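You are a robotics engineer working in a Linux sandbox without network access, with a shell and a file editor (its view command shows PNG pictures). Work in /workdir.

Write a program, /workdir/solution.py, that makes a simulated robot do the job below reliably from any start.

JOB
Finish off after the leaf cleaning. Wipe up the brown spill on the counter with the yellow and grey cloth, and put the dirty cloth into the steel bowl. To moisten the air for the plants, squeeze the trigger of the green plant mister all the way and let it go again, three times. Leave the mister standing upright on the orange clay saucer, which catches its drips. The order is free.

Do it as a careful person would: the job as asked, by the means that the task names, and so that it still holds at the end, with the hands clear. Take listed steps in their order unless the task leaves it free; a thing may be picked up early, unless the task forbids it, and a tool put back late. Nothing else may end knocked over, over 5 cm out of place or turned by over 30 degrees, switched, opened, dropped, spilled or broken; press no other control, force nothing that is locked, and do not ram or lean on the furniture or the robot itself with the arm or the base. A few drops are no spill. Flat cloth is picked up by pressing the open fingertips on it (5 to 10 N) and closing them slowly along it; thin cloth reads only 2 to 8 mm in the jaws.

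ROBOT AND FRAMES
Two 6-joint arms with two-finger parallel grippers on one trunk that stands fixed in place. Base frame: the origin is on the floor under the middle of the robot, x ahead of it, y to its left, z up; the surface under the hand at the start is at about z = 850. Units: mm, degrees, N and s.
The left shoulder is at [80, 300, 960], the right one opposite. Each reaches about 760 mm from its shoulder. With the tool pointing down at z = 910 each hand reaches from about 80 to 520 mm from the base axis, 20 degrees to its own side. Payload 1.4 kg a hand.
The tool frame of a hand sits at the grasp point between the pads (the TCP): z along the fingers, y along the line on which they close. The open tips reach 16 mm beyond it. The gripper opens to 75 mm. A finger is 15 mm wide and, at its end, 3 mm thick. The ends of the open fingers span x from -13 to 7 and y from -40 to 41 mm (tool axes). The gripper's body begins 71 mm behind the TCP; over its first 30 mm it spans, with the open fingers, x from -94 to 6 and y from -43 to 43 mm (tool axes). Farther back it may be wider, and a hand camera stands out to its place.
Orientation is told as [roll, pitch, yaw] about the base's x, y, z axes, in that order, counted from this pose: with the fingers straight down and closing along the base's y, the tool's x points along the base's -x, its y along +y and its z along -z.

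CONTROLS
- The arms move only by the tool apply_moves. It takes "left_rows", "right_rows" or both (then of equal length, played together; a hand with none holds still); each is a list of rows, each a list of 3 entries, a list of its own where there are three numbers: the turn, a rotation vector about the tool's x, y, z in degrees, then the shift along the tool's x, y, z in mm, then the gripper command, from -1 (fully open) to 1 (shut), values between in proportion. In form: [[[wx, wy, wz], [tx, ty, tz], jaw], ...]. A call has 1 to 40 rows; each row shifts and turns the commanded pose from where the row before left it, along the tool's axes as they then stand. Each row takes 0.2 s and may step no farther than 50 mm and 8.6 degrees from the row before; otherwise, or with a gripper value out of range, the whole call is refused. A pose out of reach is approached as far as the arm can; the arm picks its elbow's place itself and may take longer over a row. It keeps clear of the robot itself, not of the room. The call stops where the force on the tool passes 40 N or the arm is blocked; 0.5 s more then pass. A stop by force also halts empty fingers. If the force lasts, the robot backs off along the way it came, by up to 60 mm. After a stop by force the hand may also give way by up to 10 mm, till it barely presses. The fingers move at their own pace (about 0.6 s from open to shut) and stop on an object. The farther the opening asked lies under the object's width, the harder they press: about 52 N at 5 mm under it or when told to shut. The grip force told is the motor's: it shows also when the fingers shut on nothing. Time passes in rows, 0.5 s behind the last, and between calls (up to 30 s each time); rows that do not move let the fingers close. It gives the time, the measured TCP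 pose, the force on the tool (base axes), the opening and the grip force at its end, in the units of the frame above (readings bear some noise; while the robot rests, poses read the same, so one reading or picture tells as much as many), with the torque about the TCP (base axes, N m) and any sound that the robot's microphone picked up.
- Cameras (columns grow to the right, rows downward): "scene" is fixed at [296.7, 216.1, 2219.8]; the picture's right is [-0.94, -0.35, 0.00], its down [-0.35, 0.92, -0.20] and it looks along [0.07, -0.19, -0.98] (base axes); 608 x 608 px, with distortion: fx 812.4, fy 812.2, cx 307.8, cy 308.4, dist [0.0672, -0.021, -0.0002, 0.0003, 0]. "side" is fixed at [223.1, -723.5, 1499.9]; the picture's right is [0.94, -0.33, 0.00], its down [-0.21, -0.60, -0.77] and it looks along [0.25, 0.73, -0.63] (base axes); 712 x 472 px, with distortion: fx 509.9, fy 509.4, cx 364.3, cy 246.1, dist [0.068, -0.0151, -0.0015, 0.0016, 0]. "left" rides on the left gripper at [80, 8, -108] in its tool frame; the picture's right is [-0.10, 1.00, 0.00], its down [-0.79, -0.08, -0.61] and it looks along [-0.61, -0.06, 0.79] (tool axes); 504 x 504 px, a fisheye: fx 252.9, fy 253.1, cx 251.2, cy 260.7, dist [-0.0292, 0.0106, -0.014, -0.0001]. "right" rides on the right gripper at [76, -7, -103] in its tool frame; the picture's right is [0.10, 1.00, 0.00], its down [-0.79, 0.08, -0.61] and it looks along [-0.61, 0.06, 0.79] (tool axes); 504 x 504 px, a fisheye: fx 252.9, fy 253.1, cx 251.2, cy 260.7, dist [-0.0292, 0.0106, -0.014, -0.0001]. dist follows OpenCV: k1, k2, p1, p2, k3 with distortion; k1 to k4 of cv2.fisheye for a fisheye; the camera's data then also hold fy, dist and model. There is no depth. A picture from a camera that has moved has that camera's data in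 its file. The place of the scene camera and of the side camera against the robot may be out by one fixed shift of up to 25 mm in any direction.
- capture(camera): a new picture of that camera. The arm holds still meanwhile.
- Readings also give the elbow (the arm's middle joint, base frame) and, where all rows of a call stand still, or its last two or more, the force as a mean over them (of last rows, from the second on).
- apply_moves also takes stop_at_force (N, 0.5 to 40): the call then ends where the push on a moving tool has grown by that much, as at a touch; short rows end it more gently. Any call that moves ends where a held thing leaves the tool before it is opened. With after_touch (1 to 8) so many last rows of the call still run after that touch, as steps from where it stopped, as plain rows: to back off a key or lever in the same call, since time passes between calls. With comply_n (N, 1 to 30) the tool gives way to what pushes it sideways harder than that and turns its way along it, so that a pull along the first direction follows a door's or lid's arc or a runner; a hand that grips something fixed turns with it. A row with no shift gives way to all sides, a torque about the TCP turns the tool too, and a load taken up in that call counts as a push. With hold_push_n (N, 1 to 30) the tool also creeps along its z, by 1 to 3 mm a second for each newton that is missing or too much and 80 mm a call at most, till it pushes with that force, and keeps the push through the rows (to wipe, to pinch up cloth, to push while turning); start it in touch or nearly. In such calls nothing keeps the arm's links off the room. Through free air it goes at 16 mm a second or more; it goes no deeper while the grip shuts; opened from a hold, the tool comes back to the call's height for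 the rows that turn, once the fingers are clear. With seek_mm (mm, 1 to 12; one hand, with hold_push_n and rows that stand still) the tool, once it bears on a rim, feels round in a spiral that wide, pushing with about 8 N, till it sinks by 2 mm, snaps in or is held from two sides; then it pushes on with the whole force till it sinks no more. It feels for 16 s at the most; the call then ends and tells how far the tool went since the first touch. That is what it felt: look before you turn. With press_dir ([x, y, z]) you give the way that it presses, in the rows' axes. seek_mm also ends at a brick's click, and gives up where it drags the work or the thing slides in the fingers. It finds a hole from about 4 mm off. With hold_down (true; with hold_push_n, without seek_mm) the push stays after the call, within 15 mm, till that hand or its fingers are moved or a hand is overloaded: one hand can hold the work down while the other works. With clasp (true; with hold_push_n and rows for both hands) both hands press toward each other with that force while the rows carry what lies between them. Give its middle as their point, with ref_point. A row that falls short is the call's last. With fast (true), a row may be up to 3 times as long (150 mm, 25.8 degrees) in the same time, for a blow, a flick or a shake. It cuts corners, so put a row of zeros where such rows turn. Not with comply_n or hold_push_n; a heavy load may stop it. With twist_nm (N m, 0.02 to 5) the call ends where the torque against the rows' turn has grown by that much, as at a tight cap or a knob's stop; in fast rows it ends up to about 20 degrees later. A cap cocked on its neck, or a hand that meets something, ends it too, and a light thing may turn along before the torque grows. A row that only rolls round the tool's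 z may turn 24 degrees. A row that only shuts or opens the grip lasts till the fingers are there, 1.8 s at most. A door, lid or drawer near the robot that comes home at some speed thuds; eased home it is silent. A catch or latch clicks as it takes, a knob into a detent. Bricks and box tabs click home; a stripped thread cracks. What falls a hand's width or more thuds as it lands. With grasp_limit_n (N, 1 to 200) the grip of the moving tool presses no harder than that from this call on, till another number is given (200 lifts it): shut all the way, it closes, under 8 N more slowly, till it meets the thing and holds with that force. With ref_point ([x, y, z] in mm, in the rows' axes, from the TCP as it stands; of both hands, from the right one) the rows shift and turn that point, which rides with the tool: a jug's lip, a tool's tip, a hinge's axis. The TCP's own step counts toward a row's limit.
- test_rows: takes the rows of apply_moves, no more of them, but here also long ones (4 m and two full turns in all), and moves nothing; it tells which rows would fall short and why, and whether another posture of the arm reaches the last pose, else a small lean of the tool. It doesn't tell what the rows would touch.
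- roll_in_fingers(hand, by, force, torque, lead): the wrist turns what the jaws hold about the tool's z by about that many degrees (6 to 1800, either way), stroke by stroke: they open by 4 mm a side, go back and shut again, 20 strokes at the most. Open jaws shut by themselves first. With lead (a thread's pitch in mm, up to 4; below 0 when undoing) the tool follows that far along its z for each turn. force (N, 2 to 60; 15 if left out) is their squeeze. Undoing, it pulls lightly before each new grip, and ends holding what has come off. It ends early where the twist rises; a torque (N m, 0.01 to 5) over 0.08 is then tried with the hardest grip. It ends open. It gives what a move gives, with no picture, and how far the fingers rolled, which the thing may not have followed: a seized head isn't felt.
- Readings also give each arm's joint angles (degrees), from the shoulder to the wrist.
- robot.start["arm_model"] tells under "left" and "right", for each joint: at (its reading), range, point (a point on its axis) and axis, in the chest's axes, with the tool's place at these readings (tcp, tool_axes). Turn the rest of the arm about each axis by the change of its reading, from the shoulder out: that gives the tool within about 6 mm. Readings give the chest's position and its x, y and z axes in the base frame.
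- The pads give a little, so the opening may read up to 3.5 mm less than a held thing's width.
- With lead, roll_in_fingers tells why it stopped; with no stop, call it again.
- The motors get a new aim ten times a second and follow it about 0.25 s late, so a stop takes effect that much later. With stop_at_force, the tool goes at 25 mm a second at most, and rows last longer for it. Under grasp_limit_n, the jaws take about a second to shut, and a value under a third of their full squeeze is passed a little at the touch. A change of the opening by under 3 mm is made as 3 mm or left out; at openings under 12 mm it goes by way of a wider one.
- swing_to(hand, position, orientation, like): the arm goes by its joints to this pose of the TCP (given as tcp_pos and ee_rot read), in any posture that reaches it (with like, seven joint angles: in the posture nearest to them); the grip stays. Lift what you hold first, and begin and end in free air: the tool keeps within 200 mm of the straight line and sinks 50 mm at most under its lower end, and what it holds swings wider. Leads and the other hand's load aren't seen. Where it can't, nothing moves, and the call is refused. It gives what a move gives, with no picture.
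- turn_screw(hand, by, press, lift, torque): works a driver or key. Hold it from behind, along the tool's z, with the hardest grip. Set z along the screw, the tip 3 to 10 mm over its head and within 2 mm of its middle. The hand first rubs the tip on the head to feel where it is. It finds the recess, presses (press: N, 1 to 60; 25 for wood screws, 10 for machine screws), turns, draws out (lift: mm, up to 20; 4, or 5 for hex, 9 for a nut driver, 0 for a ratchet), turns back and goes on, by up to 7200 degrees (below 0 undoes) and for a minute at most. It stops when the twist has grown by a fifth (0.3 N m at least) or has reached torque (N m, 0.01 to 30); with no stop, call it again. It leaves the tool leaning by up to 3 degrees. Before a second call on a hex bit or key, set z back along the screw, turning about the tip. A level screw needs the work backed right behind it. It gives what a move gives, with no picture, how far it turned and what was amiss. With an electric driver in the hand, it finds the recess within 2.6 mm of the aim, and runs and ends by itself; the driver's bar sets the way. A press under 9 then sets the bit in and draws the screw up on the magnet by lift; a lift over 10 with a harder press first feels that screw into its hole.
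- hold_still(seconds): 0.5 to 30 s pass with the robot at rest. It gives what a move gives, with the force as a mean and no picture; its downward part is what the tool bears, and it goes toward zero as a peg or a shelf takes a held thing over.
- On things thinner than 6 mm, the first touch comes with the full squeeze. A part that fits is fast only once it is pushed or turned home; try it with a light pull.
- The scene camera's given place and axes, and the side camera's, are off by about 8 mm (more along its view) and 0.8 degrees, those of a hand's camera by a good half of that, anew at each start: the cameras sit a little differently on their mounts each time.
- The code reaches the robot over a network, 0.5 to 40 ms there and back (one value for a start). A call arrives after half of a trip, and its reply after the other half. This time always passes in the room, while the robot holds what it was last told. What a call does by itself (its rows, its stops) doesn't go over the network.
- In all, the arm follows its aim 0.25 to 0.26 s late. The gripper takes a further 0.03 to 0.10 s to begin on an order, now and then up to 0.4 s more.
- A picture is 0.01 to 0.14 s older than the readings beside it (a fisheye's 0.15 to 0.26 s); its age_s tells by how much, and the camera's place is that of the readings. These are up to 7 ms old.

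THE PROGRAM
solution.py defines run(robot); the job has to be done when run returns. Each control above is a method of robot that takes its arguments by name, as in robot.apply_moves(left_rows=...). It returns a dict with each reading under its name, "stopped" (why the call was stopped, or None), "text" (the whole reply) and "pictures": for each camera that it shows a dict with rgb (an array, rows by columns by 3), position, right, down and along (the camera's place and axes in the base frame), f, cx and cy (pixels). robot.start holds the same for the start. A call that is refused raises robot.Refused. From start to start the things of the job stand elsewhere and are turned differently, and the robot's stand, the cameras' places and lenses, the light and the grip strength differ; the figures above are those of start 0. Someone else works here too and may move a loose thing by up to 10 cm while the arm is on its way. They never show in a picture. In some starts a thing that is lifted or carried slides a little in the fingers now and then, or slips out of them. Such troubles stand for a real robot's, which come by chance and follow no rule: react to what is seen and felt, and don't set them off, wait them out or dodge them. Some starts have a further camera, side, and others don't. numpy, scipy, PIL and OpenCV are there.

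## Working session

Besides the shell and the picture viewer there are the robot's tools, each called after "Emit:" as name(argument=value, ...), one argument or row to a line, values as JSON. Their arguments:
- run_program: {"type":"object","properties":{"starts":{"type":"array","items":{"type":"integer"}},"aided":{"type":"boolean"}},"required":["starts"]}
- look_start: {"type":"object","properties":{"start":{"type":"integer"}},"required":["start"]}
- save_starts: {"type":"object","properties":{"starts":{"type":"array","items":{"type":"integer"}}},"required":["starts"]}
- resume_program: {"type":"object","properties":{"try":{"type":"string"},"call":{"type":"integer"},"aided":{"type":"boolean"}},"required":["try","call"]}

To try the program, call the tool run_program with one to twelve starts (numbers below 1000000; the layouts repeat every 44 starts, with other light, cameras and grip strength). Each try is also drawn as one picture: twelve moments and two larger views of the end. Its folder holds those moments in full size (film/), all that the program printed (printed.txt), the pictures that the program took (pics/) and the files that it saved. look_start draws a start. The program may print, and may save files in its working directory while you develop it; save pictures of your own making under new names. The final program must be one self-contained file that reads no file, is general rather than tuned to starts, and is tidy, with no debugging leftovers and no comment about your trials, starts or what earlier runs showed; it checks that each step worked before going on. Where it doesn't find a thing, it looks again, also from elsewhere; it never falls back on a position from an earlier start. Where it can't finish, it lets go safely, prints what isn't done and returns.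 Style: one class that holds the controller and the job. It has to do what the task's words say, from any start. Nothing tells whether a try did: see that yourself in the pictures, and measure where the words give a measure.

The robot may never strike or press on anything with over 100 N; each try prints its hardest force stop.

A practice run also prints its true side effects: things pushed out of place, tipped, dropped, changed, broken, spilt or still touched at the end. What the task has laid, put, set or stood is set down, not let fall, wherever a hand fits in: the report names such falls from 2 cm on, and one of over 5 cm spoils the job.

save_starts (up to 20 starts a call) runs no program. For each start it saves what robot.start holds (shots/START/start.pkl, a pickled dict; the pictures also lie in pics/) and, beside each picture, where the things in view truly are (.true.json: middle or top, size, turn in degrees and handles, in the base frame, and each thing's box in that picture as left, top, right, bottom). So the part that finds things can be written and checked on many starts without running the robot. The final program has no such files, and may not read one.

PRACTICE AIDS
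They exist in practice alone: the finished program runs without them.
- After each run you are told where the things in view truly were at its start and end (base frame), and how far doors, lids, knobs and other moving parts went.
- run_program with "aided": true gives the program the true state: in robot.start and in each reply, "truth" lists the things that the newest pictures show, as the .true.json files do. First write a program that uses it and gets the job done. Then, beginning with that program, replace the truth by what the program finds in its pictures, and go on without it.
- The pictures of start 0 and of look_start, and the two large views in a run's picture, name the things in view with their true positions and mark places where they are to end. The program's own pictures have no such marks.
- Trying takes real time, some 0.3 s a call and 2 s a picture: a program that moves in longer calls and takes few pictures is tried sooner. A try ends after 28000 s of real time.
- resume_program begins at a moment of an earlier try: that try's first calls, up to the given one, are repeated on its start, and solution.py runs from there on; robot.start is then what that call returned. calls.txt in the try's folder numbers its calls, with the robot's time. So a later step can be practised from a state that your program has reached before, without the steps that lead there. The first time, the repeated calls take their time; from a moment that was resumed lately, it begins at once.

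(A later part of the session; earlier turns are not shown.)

View /workdir/dev/m.png

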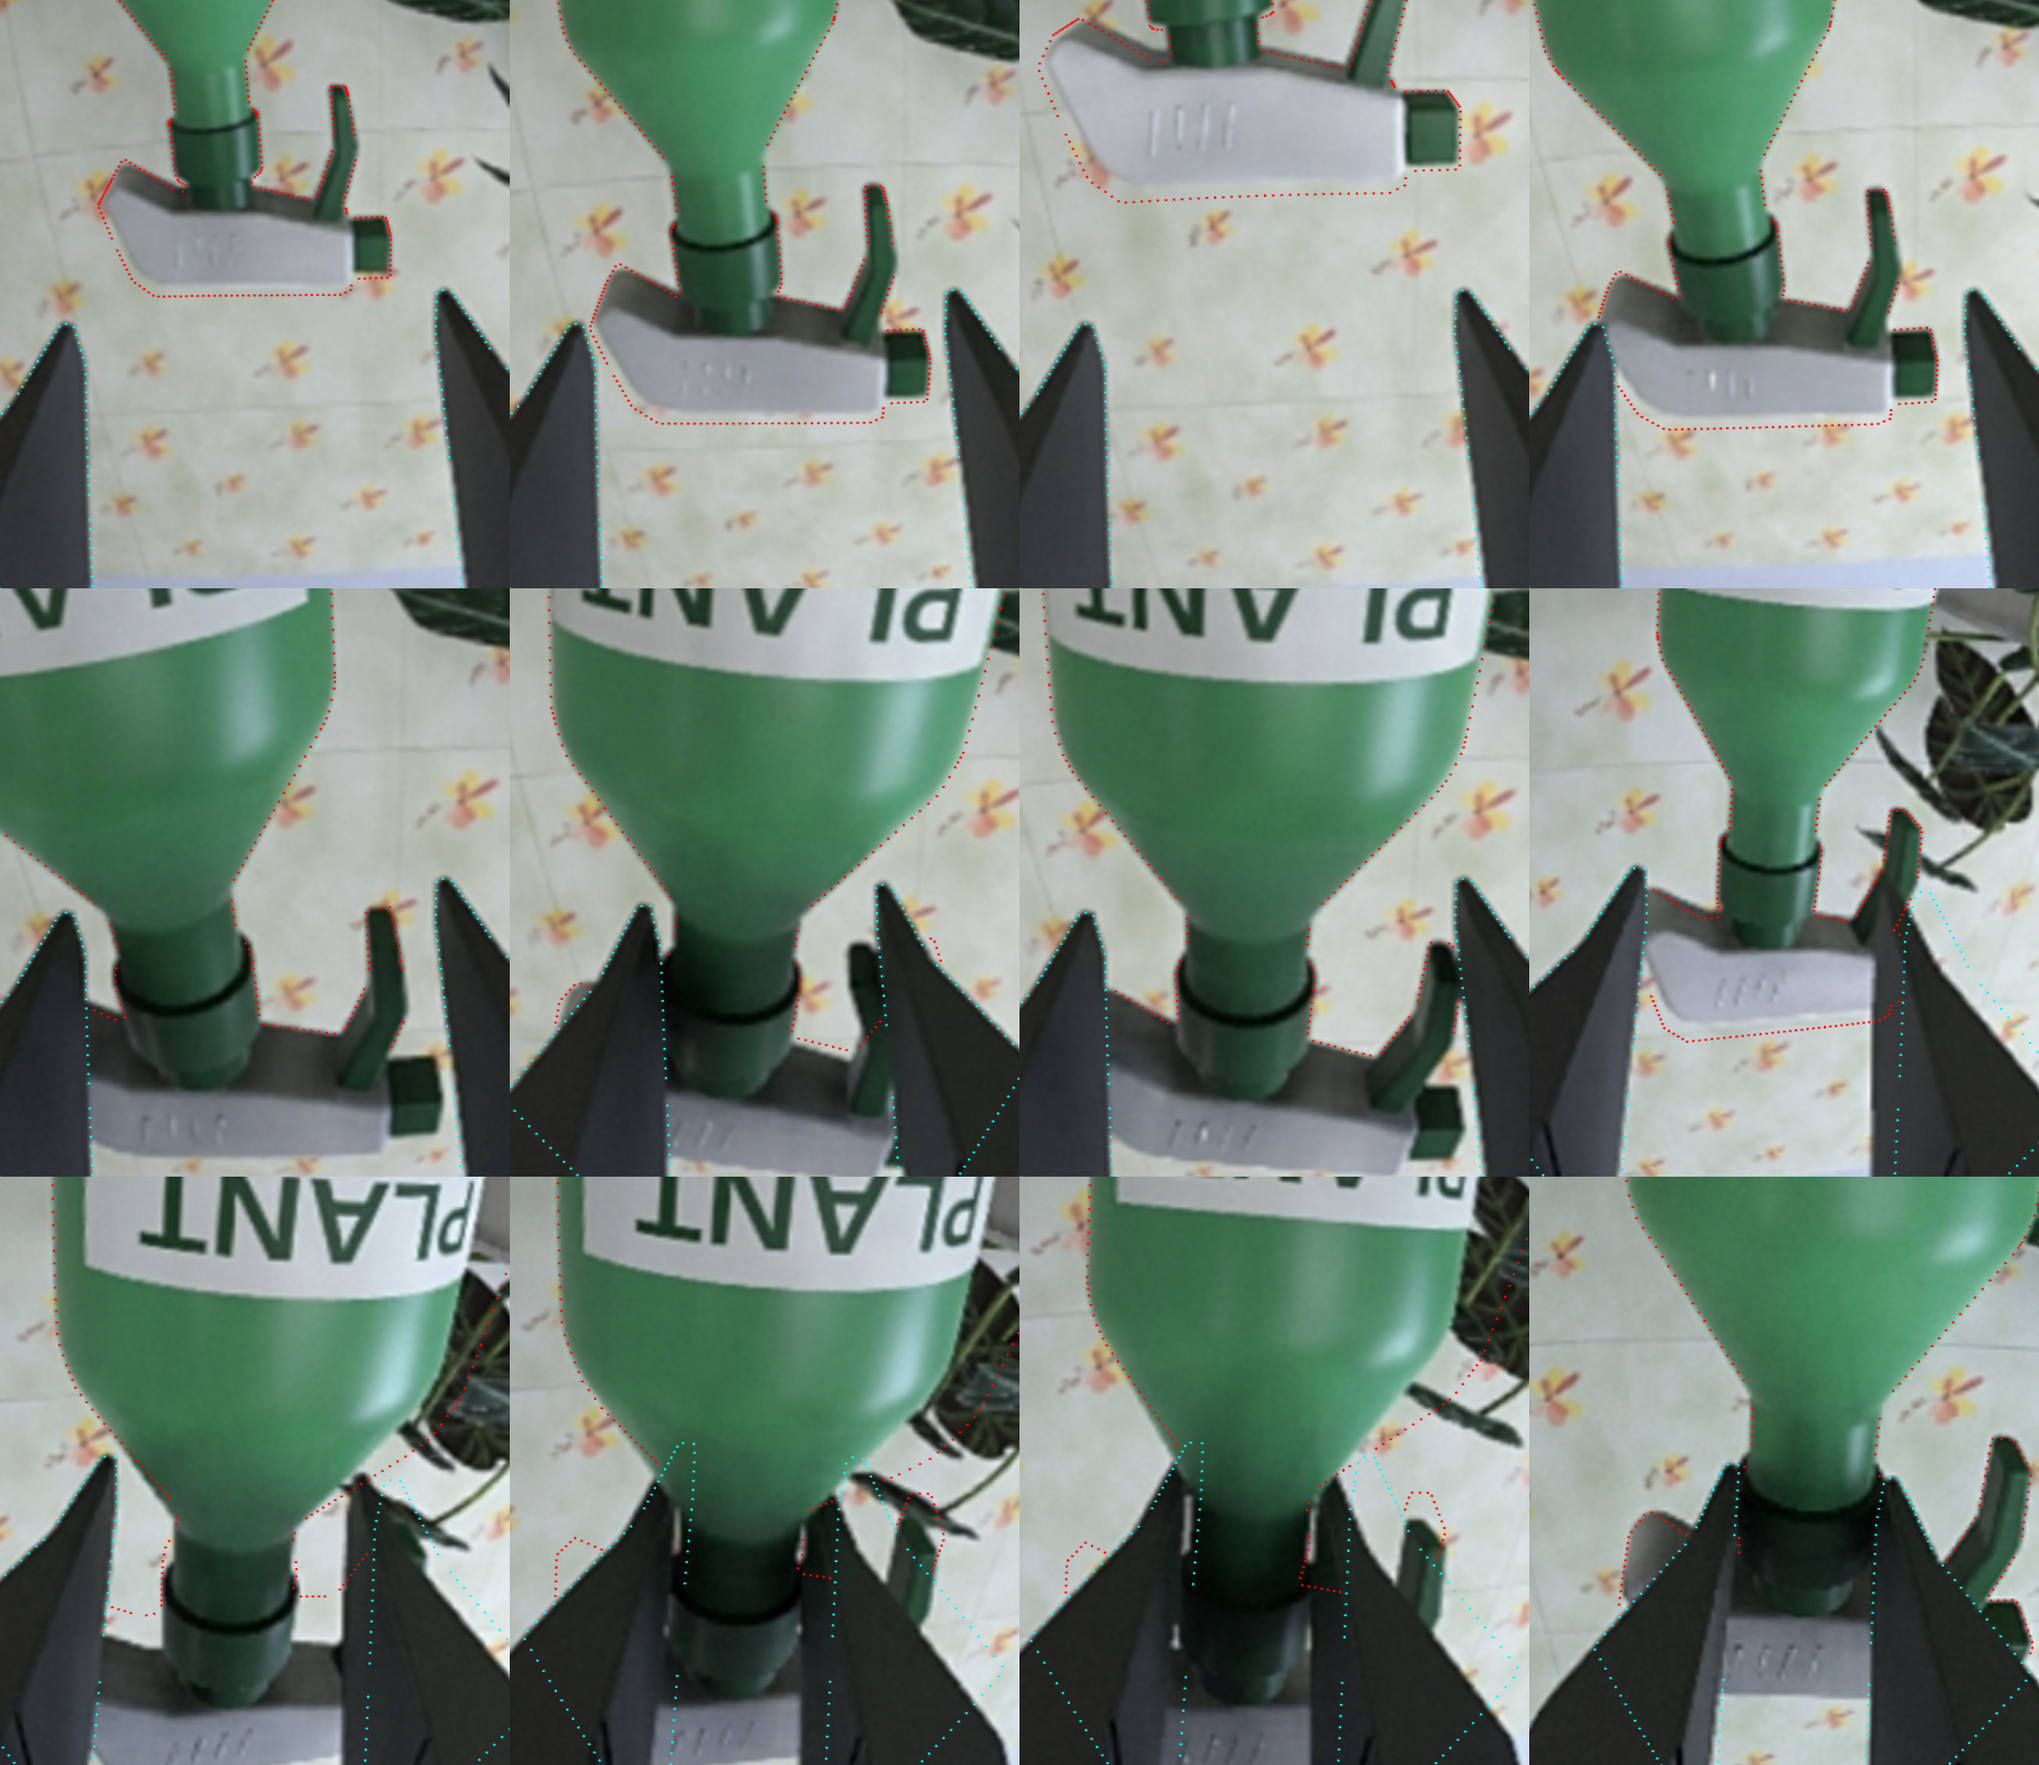

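```bash
cd /workdir; ls; ls src dev runs; cat src/00_head.py src/10_geometry.py src/20_camera.py src/30_models.py
```

```text
dev
pics
runs
shots
solution.py
src
start0
dev:
all.py
core.py
crop.py
e.py
e1.py
fing.py
fing2.py
geo.py
ident.py
kin.py
lib0.py
lib1.py
lib2.py
m.png
m0.png
m1.png
mfit.py
mont.py
show.py
tab.py

runs:
004_start0
005_start15
006_start0
007_start0
008_start5

src:
00_head.py
10_geometry.py
20_camera.py
30_models.py
"""Mist the air, stand the mister on its saucer, wipe up the spill and put the cloth in the bowl."""
import itertools

import cv2
import numpy as np
from scipy import ndimage
from scipy.spatial import ConvexHull
from scipy.spatial.transform import Rotation

FISHEYE_RIM = 1.06
EDGE_FLOOR = 2.0
FINGER_SECTIONS = ((15.1, -5.2, 2.8), (-9, -25.3, 6.4), (-36, -45.4, 17.5))


class LeafCareFinish:
    # ----------------------------------------------------------------- geometry

    @staticmethod
    def unit(vectors):
        vectors = np.asarray(vectors, float)
        return vectors / np.maximum(np.linalg.norm(vectors, axis=-1, keepdims=True), 1e-9)

    @staticmethod
    def turn(vector):
        """Rotation matrix of a rotation vector in degrees."""
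        return Rotation.from_rotvec(np.asarray(vector, float), degrees=True).as_matrix()

    @staticmethod
    def turn_vector(matrix):
        return Rotation.from_matrix(matrix).as_rotvec(degrees=True)

    @staticmethod
    def attitude(roll, pitch, yaw):
        """Tool axes (as columns) for an orientation as the robot tells it."""
        return Rotation.from_euler('xyz', [roll, pitch, yaw], degrees=True).as_matrix() @ np.diag([-1.0, 1, -1])

    @staticmethod
    def lathe(profile, count=24):
        """Corners of a round part with this (height, radius) profile."""
        angles = np.arange(count) * 2 * np.pi / count
        return np.vstack([np.c_[r * np.cos(angles), r * np.sin(angles), np.full(count, h)] for h, r in profile])

    @staticmethod
    def prism(profile, half_width):
        """Corners of a flat-sided part with this (x, z) profile."""
        return np.array([[x, side * half_width, z] for x, z in profile for side in (-1, 1)], float)

    # ------------------------------------------------------------------ cameras

    @staticmethod
    def project(pic, points):
        """Pixels of base-frame points."""
        axes = np.array([pic['right'], pic['down'], pic['along']])
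        x, y, z = np.moveaxis((np.asarray(points, float) - pic['position']) @ axes.T, -1, 0)
        k = pic.get('dist', np.zeros(5))
        if pic.get('model') == 'fisheye':
            radius = np.maximum(np.hypot(x, y), 1e-9)
            angle = np.minimum(np.arctan2(radius, z), 1.35)
            gain = angle * np.polyval([k[3], k[2], k[1], k[0], 1], angle ** 2) / radius
            u, v = x * gain, y * gain
        else:
            a, b = x / np.maximum(z, 1), y / np.maximum(z, 1)
            r2 = np.minimum(a * a + b * b, 2.0)
            gain = np.polyval([k[4], k[1], k[0], 1], r2)
            u = a * gain + 2 * k[2] * a * b + k[3] * (r2 + 2 * a * a)
            v = b * gain + 2 * k[3] * a * b + k[2] * (r2 + 2 * b * b)
        return np.stack([pic['cx'] + pic['f'] * u, pic['cy'] + pic.get('fy', pic['f']) * v], -1)

    @staticmethod
    def in_view(pic, pixels, margin=2):
        """Which pixels lie in the lit part of the picture."""
        rows, columns = pic['rgb'].shape[:2]
        u, v = pixels[..., 0], pixels[..., 1]
        seen = (u > margin) & (v > margin) & (u < columns - 1 - margin) & (v < rows - 1 - margin)
        if pic.get('model') == 'fisheye':
            seen &= np.hypot(u - pic['cx'], v - pic['cy']) < FISHEYE_RIM * pic['f'] - margin
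        return seen

    @staticmethod
    def sample(image, pixels):
        """Bilinear values of a one-channel image."""
        return ndimage.map_coordinates(image, [pixels[..., 1], pixels[..., 0]], order=1, mode='nearest')

    @classmethod
    def silhouette(cls, eye, parts, others=(), spacing=3.0):
        """Points round the union of convex parts as seen from eye, and the edge's direction at each.

        Stretches that overlap one of the other parts are left out.
        """
        ahead = cls.unit(np.vstack(parts).mean(0) - eye)
        across = cls.unit(np.cross(ahead, np.eye(3)[np.argmin(abs(ahead))]))
        plane = np.array([across, np.cross(ahead, across)]).T

        def flat(points):
            return (points - eye) @ plane / np.maximum((points - eye) @ ahead, 5)[:, None]

        hulls = [ConvexHull(flat(part)) for part in [*parts, *others]]
        found = []
        for part, hull in zip(parts, hulls):
            loop = part[np.r_[hull.vertices, hull.vertices[0]]]
            steps = np.diff(loop, axis=0)
            ends = np.cumsum(np.linalg.norm(steps, axis=1))
            marks = np.arange(spacing / 2, ends[-1], spacing)
            index = np.searchsorted(ends, marks)
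            along = cls.unit(steps[index])
            points = loop[index + 1] - along * (ends[index] - marks)[:, None]
            slack = 1.0 / np.linalg.norm(points - eye, axis=1)
            free = np.ones(len(points), bool)
            for other in hulls:
                if other is not hull:
                    free &= (flat(points) @ other.equations[:, :2].T + other.equations[:, 2]).max(1) > slack
            found.append(np.hstack([points, along])[free])
        found = np.vstack(found)
        return found[:, :3], found[:, 3:]

    def edge_profiles(self, pic, image, points, along, reach):
        """How sharply the image falls outward across the edges, up to reach pixels off them."""
        pixels = self.project(pic, points)
        tangent = self.unit(self.project(pic, points + 0.5 * along) - pixels)
        normal = np.c_[tangent[:, 1], -tangent[:, 0]]
        offsets = np.arange(-reach - 2, reach + 2.01, 0.5)
        grid = pixels[:, None] + offsets[:, None] * normal[:, None]
        values = sum(self.sample(image, grid + side * tangent[:, None]) for side in (-1, 0, 1)) / 3
        fall = -2 * ndimage.gaussian_filter1d(values, 1.6, axis=1, order=1, mode='nearest')
        return pixels, normal, offsets[3:-3], (fall * self.in_view(pic, grid, 4))[:, 3:-3]

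    def fit_model(self, pic, layers, pose, slack, reaches, others=()):
        """Move a model till its outline lies on the picture's edges.

        layers: pairs of an image and the convex parts that are bright in it.
        slack: how far the pose may plausibly be off (mm along, degrees about the base's axes).
        others: base-frame parts that may hide the model.
        Returns the pose, the share of the outline that found its edge, and their strength.
        """
        slack = np.asarray(slack, float)

        def moved(x):
            return pose[0] + x[:3] * slack[:3], self.turn(x[3:] * slack[3:]) @ pose[1]

        def misses(x):
            origin, axes = moved(x)
            return ((self.project(pic, model @ axes.T + origin) - goal) * normal).sum(1)

        x = np.zeros(6)
        for reach in reaches:
            origin, axes = moved(x)
            eye = (pic['position'] - origin) @ axes
            found = []
            for image, parts in layers:
                if image is None:
                    continue
                rest = [part for _, more in layers if more is not parts for part in more]
                rest += [(part - origin) @ axes for part in others]
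                points, along = self.silhouette(eye, parts, rest)
                pixels, normal, offsets, fall = self.edge_profiles(
                    pic, image, points @ axes.T + origin, along @ axes.T, reach)
                best = 1 + np.argmax((fall * (1 - 0.4 * (offsets / reach) ** 2))[:, 1:-1], axis=1)
                before, peak, after = (fall[np.arange(len(best)), best + i] for i in (-1, 0, 1))
                fine = np.clip(0.25 * (after - before) / np.maximum(2 * peak - before - after, 1e-6), -0.5, 0.5)
                goal = pixels + (offsets[best] + fine)[:, None] * normal
                found.append(np.c_[points, goal, normal, peak][self.in_view(pic, pixels, 5)])
            found = np.vstack(found)
            if len(found) < 12:
                return pose, 0.0, 0.0
            model, goal, normal, peak = found[:, :3], found[:, 3:5], found[:, 5:7], found[:, 7]
            trust = np.clip(peak / max(0.5 * np.percentile(peak, 75), EDGE_FLOOR), 0, 1)
            for _ in range(4):
                miss = misses(x)
                weight = trust / (1 + (miss / (0.3 * reach)) ** 2)
                jacobian = np.array([misses(x + 1e-3 * step) - miss for step in np.eye(6)]).T / 1e-3
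                x -= np.linalg.solve(jacobian.T @ (weight[:, None] * jacobian) + np.eye(6),
                                     jacobian.T @ (weight * miss) + x)
        good = (abs(misses(x)) < 1.2) & (peak > EDGE_FLOOR)
        return moved(x), good.mean(), float((peak * good).mean())

    # ------------------------------------------------------------------- shapes

    @classmethod
    def mister_parts(cls):
        """The mister's green and white parts: x toward the nozzle, z up from the foot."""
        green = [cls.lathe([(0, 30.5), (3, 33), (101, 33), (106, 31.8), (141.5, 12)], 32),
                 cls.lathe([(141.5, 12), (162, 12)]),
                 cls.lathe([(162, 14.5), (181, 14.5)]),
                 cls.lathe([(181, 10.5), (194, 10.5)]),
                 cls.prism([(31, 200), (39, 200), (46, 175), (39.5, 175)], 6),
                 cls.prism([(46, 175), (39.5, 175), (38.5, 155), (43.5, 155)], 6),
                 cls.prism([(44, 205), (57, 205), (57, 221), (44, 221)], 8)]
        white = [cls.prism([(43, 203), (43, 223), (39, 225), (-26, 222), (-33, 215), (-37, 200),
                            (-17, 193), (11, 193)], 12),
                 cls.prism([(-37, 200), (-40, 185), (-35, 178), (-17, 193)], 12)]
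        return green, white

    @staticmethod
    def finger_parts(opening):
        """The fingers in the tool frame, and the block that they stand on."""
        fingers = []
        for side in (-1, 1):
            face = opening / 2
            sections = [[[6, side * face, z], [6, side * (face + thick), z],
                         [back, side * face, z], [back, side * (face + 1), z]]
                        for z, back, thick in FINGER_SECTIONS]
            fingers += [np.array(a + b, float) for a, b in zip(sections, sections[1:])]
        block = np.array(list(itertools.product((-90, 8), (-25 - face, 25 + face), (-35, -70))), float)
        return fingers, block

    @staticmethod
    def greenness(pic):
        rgb = pic['rgb'].astype(np.float32)
        return rgb[..., 1] - 0.9 * rgb[..., 0] - 0.25 * rgb[..., 2]
```

```bash
cd /workdir; cat dev/lib2.py dev/e.py dev/core.py dev/mfit.py dev/kin.py dev/mont.py dev/tab.py dev/all.py dev/show.py
```

```text
import numpy as np, pickle, time
from scipy.spatial.transform import Rotation as Rot
np.set_printoptions(precision=1,suppress=True,linewidth=200)
R0=np.diag([-1.,1,-1])
L,R_='left','right'
def rpy(r,p,y): return Rot.from_euler('xyz',[r,p,y],degrees=True).as_matrix()@R0
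def rv(R): return np.degrees(Rot.from_matrix(R).as_rotvec())
def ex(w): return Rot.from_rotvec(np.radians(w)).as_matrix()
def jawof(mm): return float(np.clip(1-2*mm/75,-1,1))
class C:
    def __init__(s,robot):
        s.r=robot; s.last=dict(robot.start); s.jaw={}; s.log=[]; s.T={}; s.cmd={}; s.quiet=False
        for h in ('left','right'):
            s.jaw[h]=1 if s.last[h+'_gripper_force']>5 else jawof(s.last[h+'_opening']); s.cmd[h]=s.pose(h)
        s.tr(robot.start)
    def tr(s,r):
        for t in r.get('truth',[]): s.T[t['name']]=t
    def pose(s,h): return np.array(s.last[h+'_tcp_pos'],float),rpy(*s.last[h+'_ee_rot'])
    def rows(s,h,way,step=30,turn=6):
        p0,Ra=s.cmd[h]; out=[]
        for p,R in way:
            p=np.array(p,float); R=Ra if R is None else R
            w=rv(Ra.T@R); n=int(max(1,np.ceil(np.linalg.norm(p-p0)/step),np.ceil(np.linalg.norm(w)/turn)))
            for k in range(n):
                out.append([(w/n).tolist(),((Ra@ex(w*k/n)).T@(p-p0)/n).tolist(),s.jaw[h]])
            p0,Ra=p,R
        s.cmd[h]=(p0,Ra)
        return out
    def note(s,r,h=None,tag=''):
        s.last.update(r); s.log.append((tag,dict(r),dict(s.cmd))); s.tr(r)
        if h and not s.quiet:
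            p,R=s.pose(h); pc,Rc=s.cmd[h]
            extra=[l[:90] for l in r['text'].split('\n') if not l.startswith(('left_','right_','time_s','chest','left joints allow','right joints allow'))]
            print(len(s.log),tag,h[0],p,'e',p-pc,rv(R@Rc.T),'F',r[h+'_wrist_force'],'op',r[h+'_opening'],r[h+'_gripper_force'],extra or '')
        return r
    def play(s,h,rows,tag='',**kw):
        for i in range(0,len(rows),40):
            r=s.note(s.r.apply_moves(**{h+'_rows':rows[i:i+40]},**kw),h,tag)
            if r['stopped']: break
        return r
    def go(s,h,p,R=None,jaw=None,step=30,turn=6,tail=0,tag='',**kw):
        if jaw is not None: s.jaw[h]=jaw
        return s.play(h,s.rows(h,[(p,R)],step,turn)+s.still(h,tail),tag,**kw)
    def swing(s,h,p,e):
        s.cmd[h]=(np.array(p,float),rpy(*e)); return s.note(s.r.swing_to(hand=h,position=list(map(float,p)),orientation=list(e)),h,'swing')
    def fine(s,h,p,R,tol=1.5,n=4,**kw):
        s.go(h,p,R,**kw)
        for i in range(n):
            pm,Rm=s.pose(h)
            if np.linalg.norm(pm-p)<tol: break
            s.go(h,s.cmd[h][0]+p-pm,R@Rm.T@s.cmd[h][1],tag='corr')
    def rel(s,h,d,**kw): return s.go(h,s.cmd[h][0]+d,**kw)
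    def still(s,h,n): return [[[0,0,0],[0,0,0],s.jaw[h]]]*n
    def grip(s,h,jaw,n=1,tail=0,tag='grip',**kw):
        j0=s.jaw[h]; s.jaw[h]=jaw
        return s.play(h,[[[0,0,0],[0,0,0],float(j)] for j in np.linspace(j0,jaw,n+1)[1:]]+s.still(h,tail),tag,**kw)
    def cap(s,c,tag=''):
        r=s.r.capture(camera=c); s.log.append((tag or 'cap',r,dict(s.cmd))); s.last.update(r); s.tr(r); return r['pictures'][c]
    def mis(s):
        m=s.T['plant mister']; print('   mister',m['centre'],m['yaw'],'tilt',m['tilt'],m['foot_top_z'],'trig',s.T['trigger of the mister']['now'])
    def save(s): pickle.dump(s.log,open('log.pkl','wb'))
def run(robot):
    c=C(robot); c.quiet=True
    try:
        m=np.array(c.T['plant mister']['centre']); m[2]=850
        c.rel(R_,[0,0,110])
        c.swing(R_,[330,-400,1080],[0,-60,0])
        Rh=rpy(0,-92,5); f=Rh[:,2]
        c.go(R_,[500,-100,1130],Rh)
        c.go(R_,m+[0,0,270]-80*f,Rh,jaw=jawof(50))
        c.go(R_,m+[0,0,156]-80*f,Rh)
        for ax in (2,1,0):
            for sg in [1]*5+[-1]*10+[1]*5:
                c.rel(R_,np.eye(3)[ax]*2*sg,tag='s%d'%ax)
        c.fine(R_,m+[0,0,156]-5*f,Rh,step=8)
        c.grip(R_,1,3,tail=3); c.cap(R_); c.mis()
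        for k in range(16):
            c.rel(R_,[0,0,6],tag='up')
        c.cap(R_); c.mis()
        for k in range(3): c.play(R_,c.still(R_,5),tag='wait')
        c.cap(R_); c.mis()
        for k in range(19):
            c.rel(R_,[0,0,-6],tag='down')
        c.cap(R_); c.mis()
    finally: c.save()
import sys,glob; sys.path.insert(0,'/workdir/dev')
from mont import *; from tab import truth
exec(''.join(open(f).read() for f in sorted(glob.glob('/workdir/src/*.py'))))
np.set_printoptions(precision=1,suppress=True,linewidth=200)
def overlay(J,pic,parts,pose,others=(),S=2,im=None,col=(0,0,255)):
    if im is None: im=cv2.resize(pic['rgb'][:,:,::-1],None,fx=S,fy=S,interpolation=cv2.INTER_CUBIC)
    o,A=pose; pts,_=J.silhouette((pic['position']-o)@A,parts,[(p-o)@A for p in others],2.0)
    for u in J.project(pic,pts@A.T+o): cv2.circle(im,tuple(((u+.5)*S*8-4).astype(int)),5,col,-1,cv2.LINE_AA,3)
    return im
exec(open('/workdir/dev/core.py').read())
J=LeafCareFinish.__new__(LeafCareFinish); G,W=J.mister_parts()
ims=[]
for run,h,idx in (('004','left',(1,2,3)),('007','left',(0,1,2,3)),('007','right',(0,1,2,3)),('008','right',(0,))):
    Lg=pickle.load(open(glob.glob('/workdir/runs/'+run+'*')[0]+'/log.pkl','rb')); st={}; k=-1; mount=None
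    for e in Lg:
        st.update(e[1]); r=e[1]
        if h in r.get('pictures',{}):
            k+=1
            if k not in idx: continue
            p=r['pictures'][h]; P=np.array(st[h+'_tcp_pos']); R=J.attitude(*st[h+'_ee_rot'])
            F,B=J.finger_parts(st[h+'_opening'])
            (Ph,Rh),ok,_=J.fit_model(p,[(-p['rgb'].astype(float).mean(2),F),(None,[B])],(P,R),[4,4,4,.4,.4,.4],[10,6,3,2])
            m=[t for t in r['truth'] if t['name']=='plant mister'][0]
            hand=[f@Rh.T+Ph for f in F+[B]]
            pose,ok2,sg=J.fit_model(p,[(J.greenness(p),G),(None,W)],(np.r_[m['centre'][:2],m['centre'][2]-81],J.turn([0,0,90])),[20,20,20,5,5,4],[20,12,8,5,3,2],hand)
            neck=pose[0]+pose[1]@[0,0,162]
            print(run,h,k,'mount',R.T@(Ph-P),'%.2f'%ok,'| foot',pose[0],'rot',J.turn_vector(pose[1]@J.turn([0,0,-90])),'%.2f %.1f'%(ok2,sg),'collar foot in hand',Rh.T@(neck-Ph),'TCP in mister',pose[1].T@(Ph-pose[0]))
            im=overlay(J,p,G+W,pose,hand,3); overlay(J,p,F,(Ph,Rh),im=im,S=3,col=(255,255,0))
            ims.append(im[400:1000,480:1000])
cv2.imwrite('/workdir/dev/m.png',mont(ims,4))
import numpy as np
from scipy.spatial.transform import Rotation as Rot
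from scipy.optimize import least_squares
R0=np.diag([-1.,1,-1])
def rpy(r,p,y): return Rot.from_euler('xyz',[r,p,y],degrees=True).as_matrix()@R0
J=[0,1,3,4,5,6]
class Arm:
    def __init__(s,start,side):
        m=start['arm_model'][side]
        s.c=np.array(start['chest position'],float)
        s.at=np.array(m['at'])[J]; s.ax=np.array(m['axis'])[J]; s.pt=np.array(m['point'])[J]+s.c
        s.ax/=np.linalg.norm(s.ax,axis=1)[:,None]
        s.rng=np.array(m['range'])[J]; s.tcp=np.array(m['tcp'])+s.c; s.R=np.array(m['tool_axes']).T
    def fk(s,q,pts=False):
        R=np.eye(3); t=np.zeros(3); P=[]
        for a,p,d in zip(s.ax,s.pt,np.radians(q-s.at)):
            P.append(R@p+t)
            r=Rot.from_rotvec(a*d).as_matrix()
            t=t+R@(p-r@p); R=R@r
        if pts: return np.array(P+[R@s.tcp+t])
        return R@s.tcp+t,R@s.R
    def ik(s,p,R,q0=None):
        def f(q):
            a,B=s.fk(q); return np.r_[a-p,Rot.from_matrix(B@R.T).as_rotvec()*300]
        q0=s.at if q0 is None else q0
        r=least_squares(f,np.clip(q0,s.rng[:,0]+.1,s.rng[:,1]-.1),bounds=(s.rng[:,0],s.rng[:,1]))
        return r.x,np.linalg.norm(r.fun)
if __name__=='__main__':
    import pickle
    s=pickle.load(open('/workdir/shots/0/start.pkl','rb'))
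    L=Arm(s,'left'); R=Arm(s,'right')
    np.set_printoptions(precision=1,suppress=True,linewidth=200)
    print(L.fk(L.at))
    for name,A in (('L',L),('R',R)):
      for p in [(660,105,1020),(710,105,1020),(660,-45,1020),(660,55,1020)]:
        for pitch in (-90,-75,-60):
            q,e=A.ik(np.array(p),rpy(0,pitch,0)); print(name,p,pitch,q,round(e,1))
    for p in [(832,-219,1010),(788,-55,1010),(655,-154,1010),(710,90,1000)]:
        az=np.degrees(np.arctan2(p[1]+300,p[0]-60))
        for pitch in (-105,-90,-75,-60):
            q,e=R.ik(np.array(p),rpy(0,pitch,az)); print('R',p,pitch,q,round(e,1))
import pickle,sys,numpy as np,cv2
def load(i): return pickle.load(open(f'/workdir/shots/{i}/start.pkl','rb'))
def mont(ims,cols,size=None):
    h=max(i.shape[0] for i in ims); w=max(i.shape[1] for i in ims)
    rows=(len(ims)+cols-1)//cols
    o=np.zeros((rows*h,cols*w,3),np.uint8)
    for k,i in enumerate(ims):
        o[k//cols*h:k//cols*h+i.shape[0],k%cols*w:k%cols*w+i.shape[1]]=i
    return o
if __name__=='__main__':
    cam=sys.argv[1]; a,b=int(sys.argv[2]),int(sys.argv[3])
    ims=[]
    for i in range(a,b):
        s=load(i)
        if cam in s['pictures']:
            im=s['pictures'][cam]['rgb'][:,:,::-1].copy()
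            cv2.putText(im,str(i),(5,25),0,0.9,(0,0,255),2)
            ims.append(im)
    cv2.imwrite('/workdir/dev/m.png',mont(ims,int(sys.argv[4]) if len(sys.argv)>4 else 3))
import json,glob,pickle,numpy as np
def truth(i):
    T={}
    for f in sorted(glob.glob(f'/workdir/shots/{i}/pics/*.true.json')):
        for t in json.load(open(f))['things']: T.setdefault(t['name'],t)
    return T
if __name__=='__main__':
  for i in range(44):
    try: s=pickle.load(open(f'/workdir/shots/{i}/start.pkl','rb'))
    except: continue
    T=truth(i)
    f=lambda v:' '.join('%4d'%x for x in v)
    m=T['plant mister']
    print('%2d'%i,'cl',f(T['microfibre cloth']['centre'][:2]),'bowl',f(T['steel mixing bowl']['centre'][:2]),'mis',f(m['centre']),m['yaw'],'sau',f(T['plant saucer']['centre'][:2]),'L',f(s['left_tcp_pos']),'R',f(s['right_tcp_pos']),'side' in s['pictures'], f(s['pictures']['scene']['position']),int(s['pictures']['scene']['f']),s['pictures']['left']['rgb'].shape[0],int(s['pictures']['left']['f']))
import cv2,glob,sys
sys.path.insert(0,'/workdir/dev'); from mont import mont
# all.py run [cols] [size] [filter-regex]
import re
fs=sorted(glob.glob('/workdir/runs/'+sys.argv[1]+'*/pics/*.png'))
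a=sys.argv[2:]; cols=int(a[0]) if a else 4; S=int(a[1]) if len(a)>1 else 440; rx=a[2] if len(a)>2 else '.'
ims=[]
for f in fs:
    n=f.split('/')[-1][:-4]
    if n.startswith('000') or not re.search(rx,n): continue
    im=cv2.imread(f); s=S/im.shape[0]; im=cv2.resize(im,None,fx=s,fy=s,interpolation=cv2.INTER_AREA); x=(im.shape[1]-S)//2; im=im[:,x:x+S].copy()
    cv2.putText(im,n,(5,20),0,0.6,(0,0,255),2); ims.append(im)
cv2.imwrite('/workdir/dev/m.png',mont(ims,cols))
import sys,glob,cv2,numpy as np
sys.path.insert(0,'/workdir/dev')
from mont import mont
# show.py rundir cam [cols] [first] [last] [scale]
d=glob.glob('/workdir/runs/'+sys.argv[1]+'*')[0]
fs=sorted(glob.glob(d+'/pics/*'+sys.argv[2]+'.png'))
a=sys.argv[3:]
cols=int(a[0]) if a else 3
if len(a)>2: fs=fs[int(a[1]):int(a[2])]
sc=float(a[3]) if len(a)>3 else 1
ims=[]
for f in fs:
    im=cv2.resize(cv2.imread(f),None,fx=sc,fy=sc,interpolation=cv2.INTER_CUBIC if sc>1 else cv2.INTER_AREA); cv2.putText(im,f.split('/')[-1][:-4],(5,20),0,0.6,(0,0,255),2); ims.append(im)
cv2.imwrite('/workdir/dev/m.png',mont(ims,cols))
```

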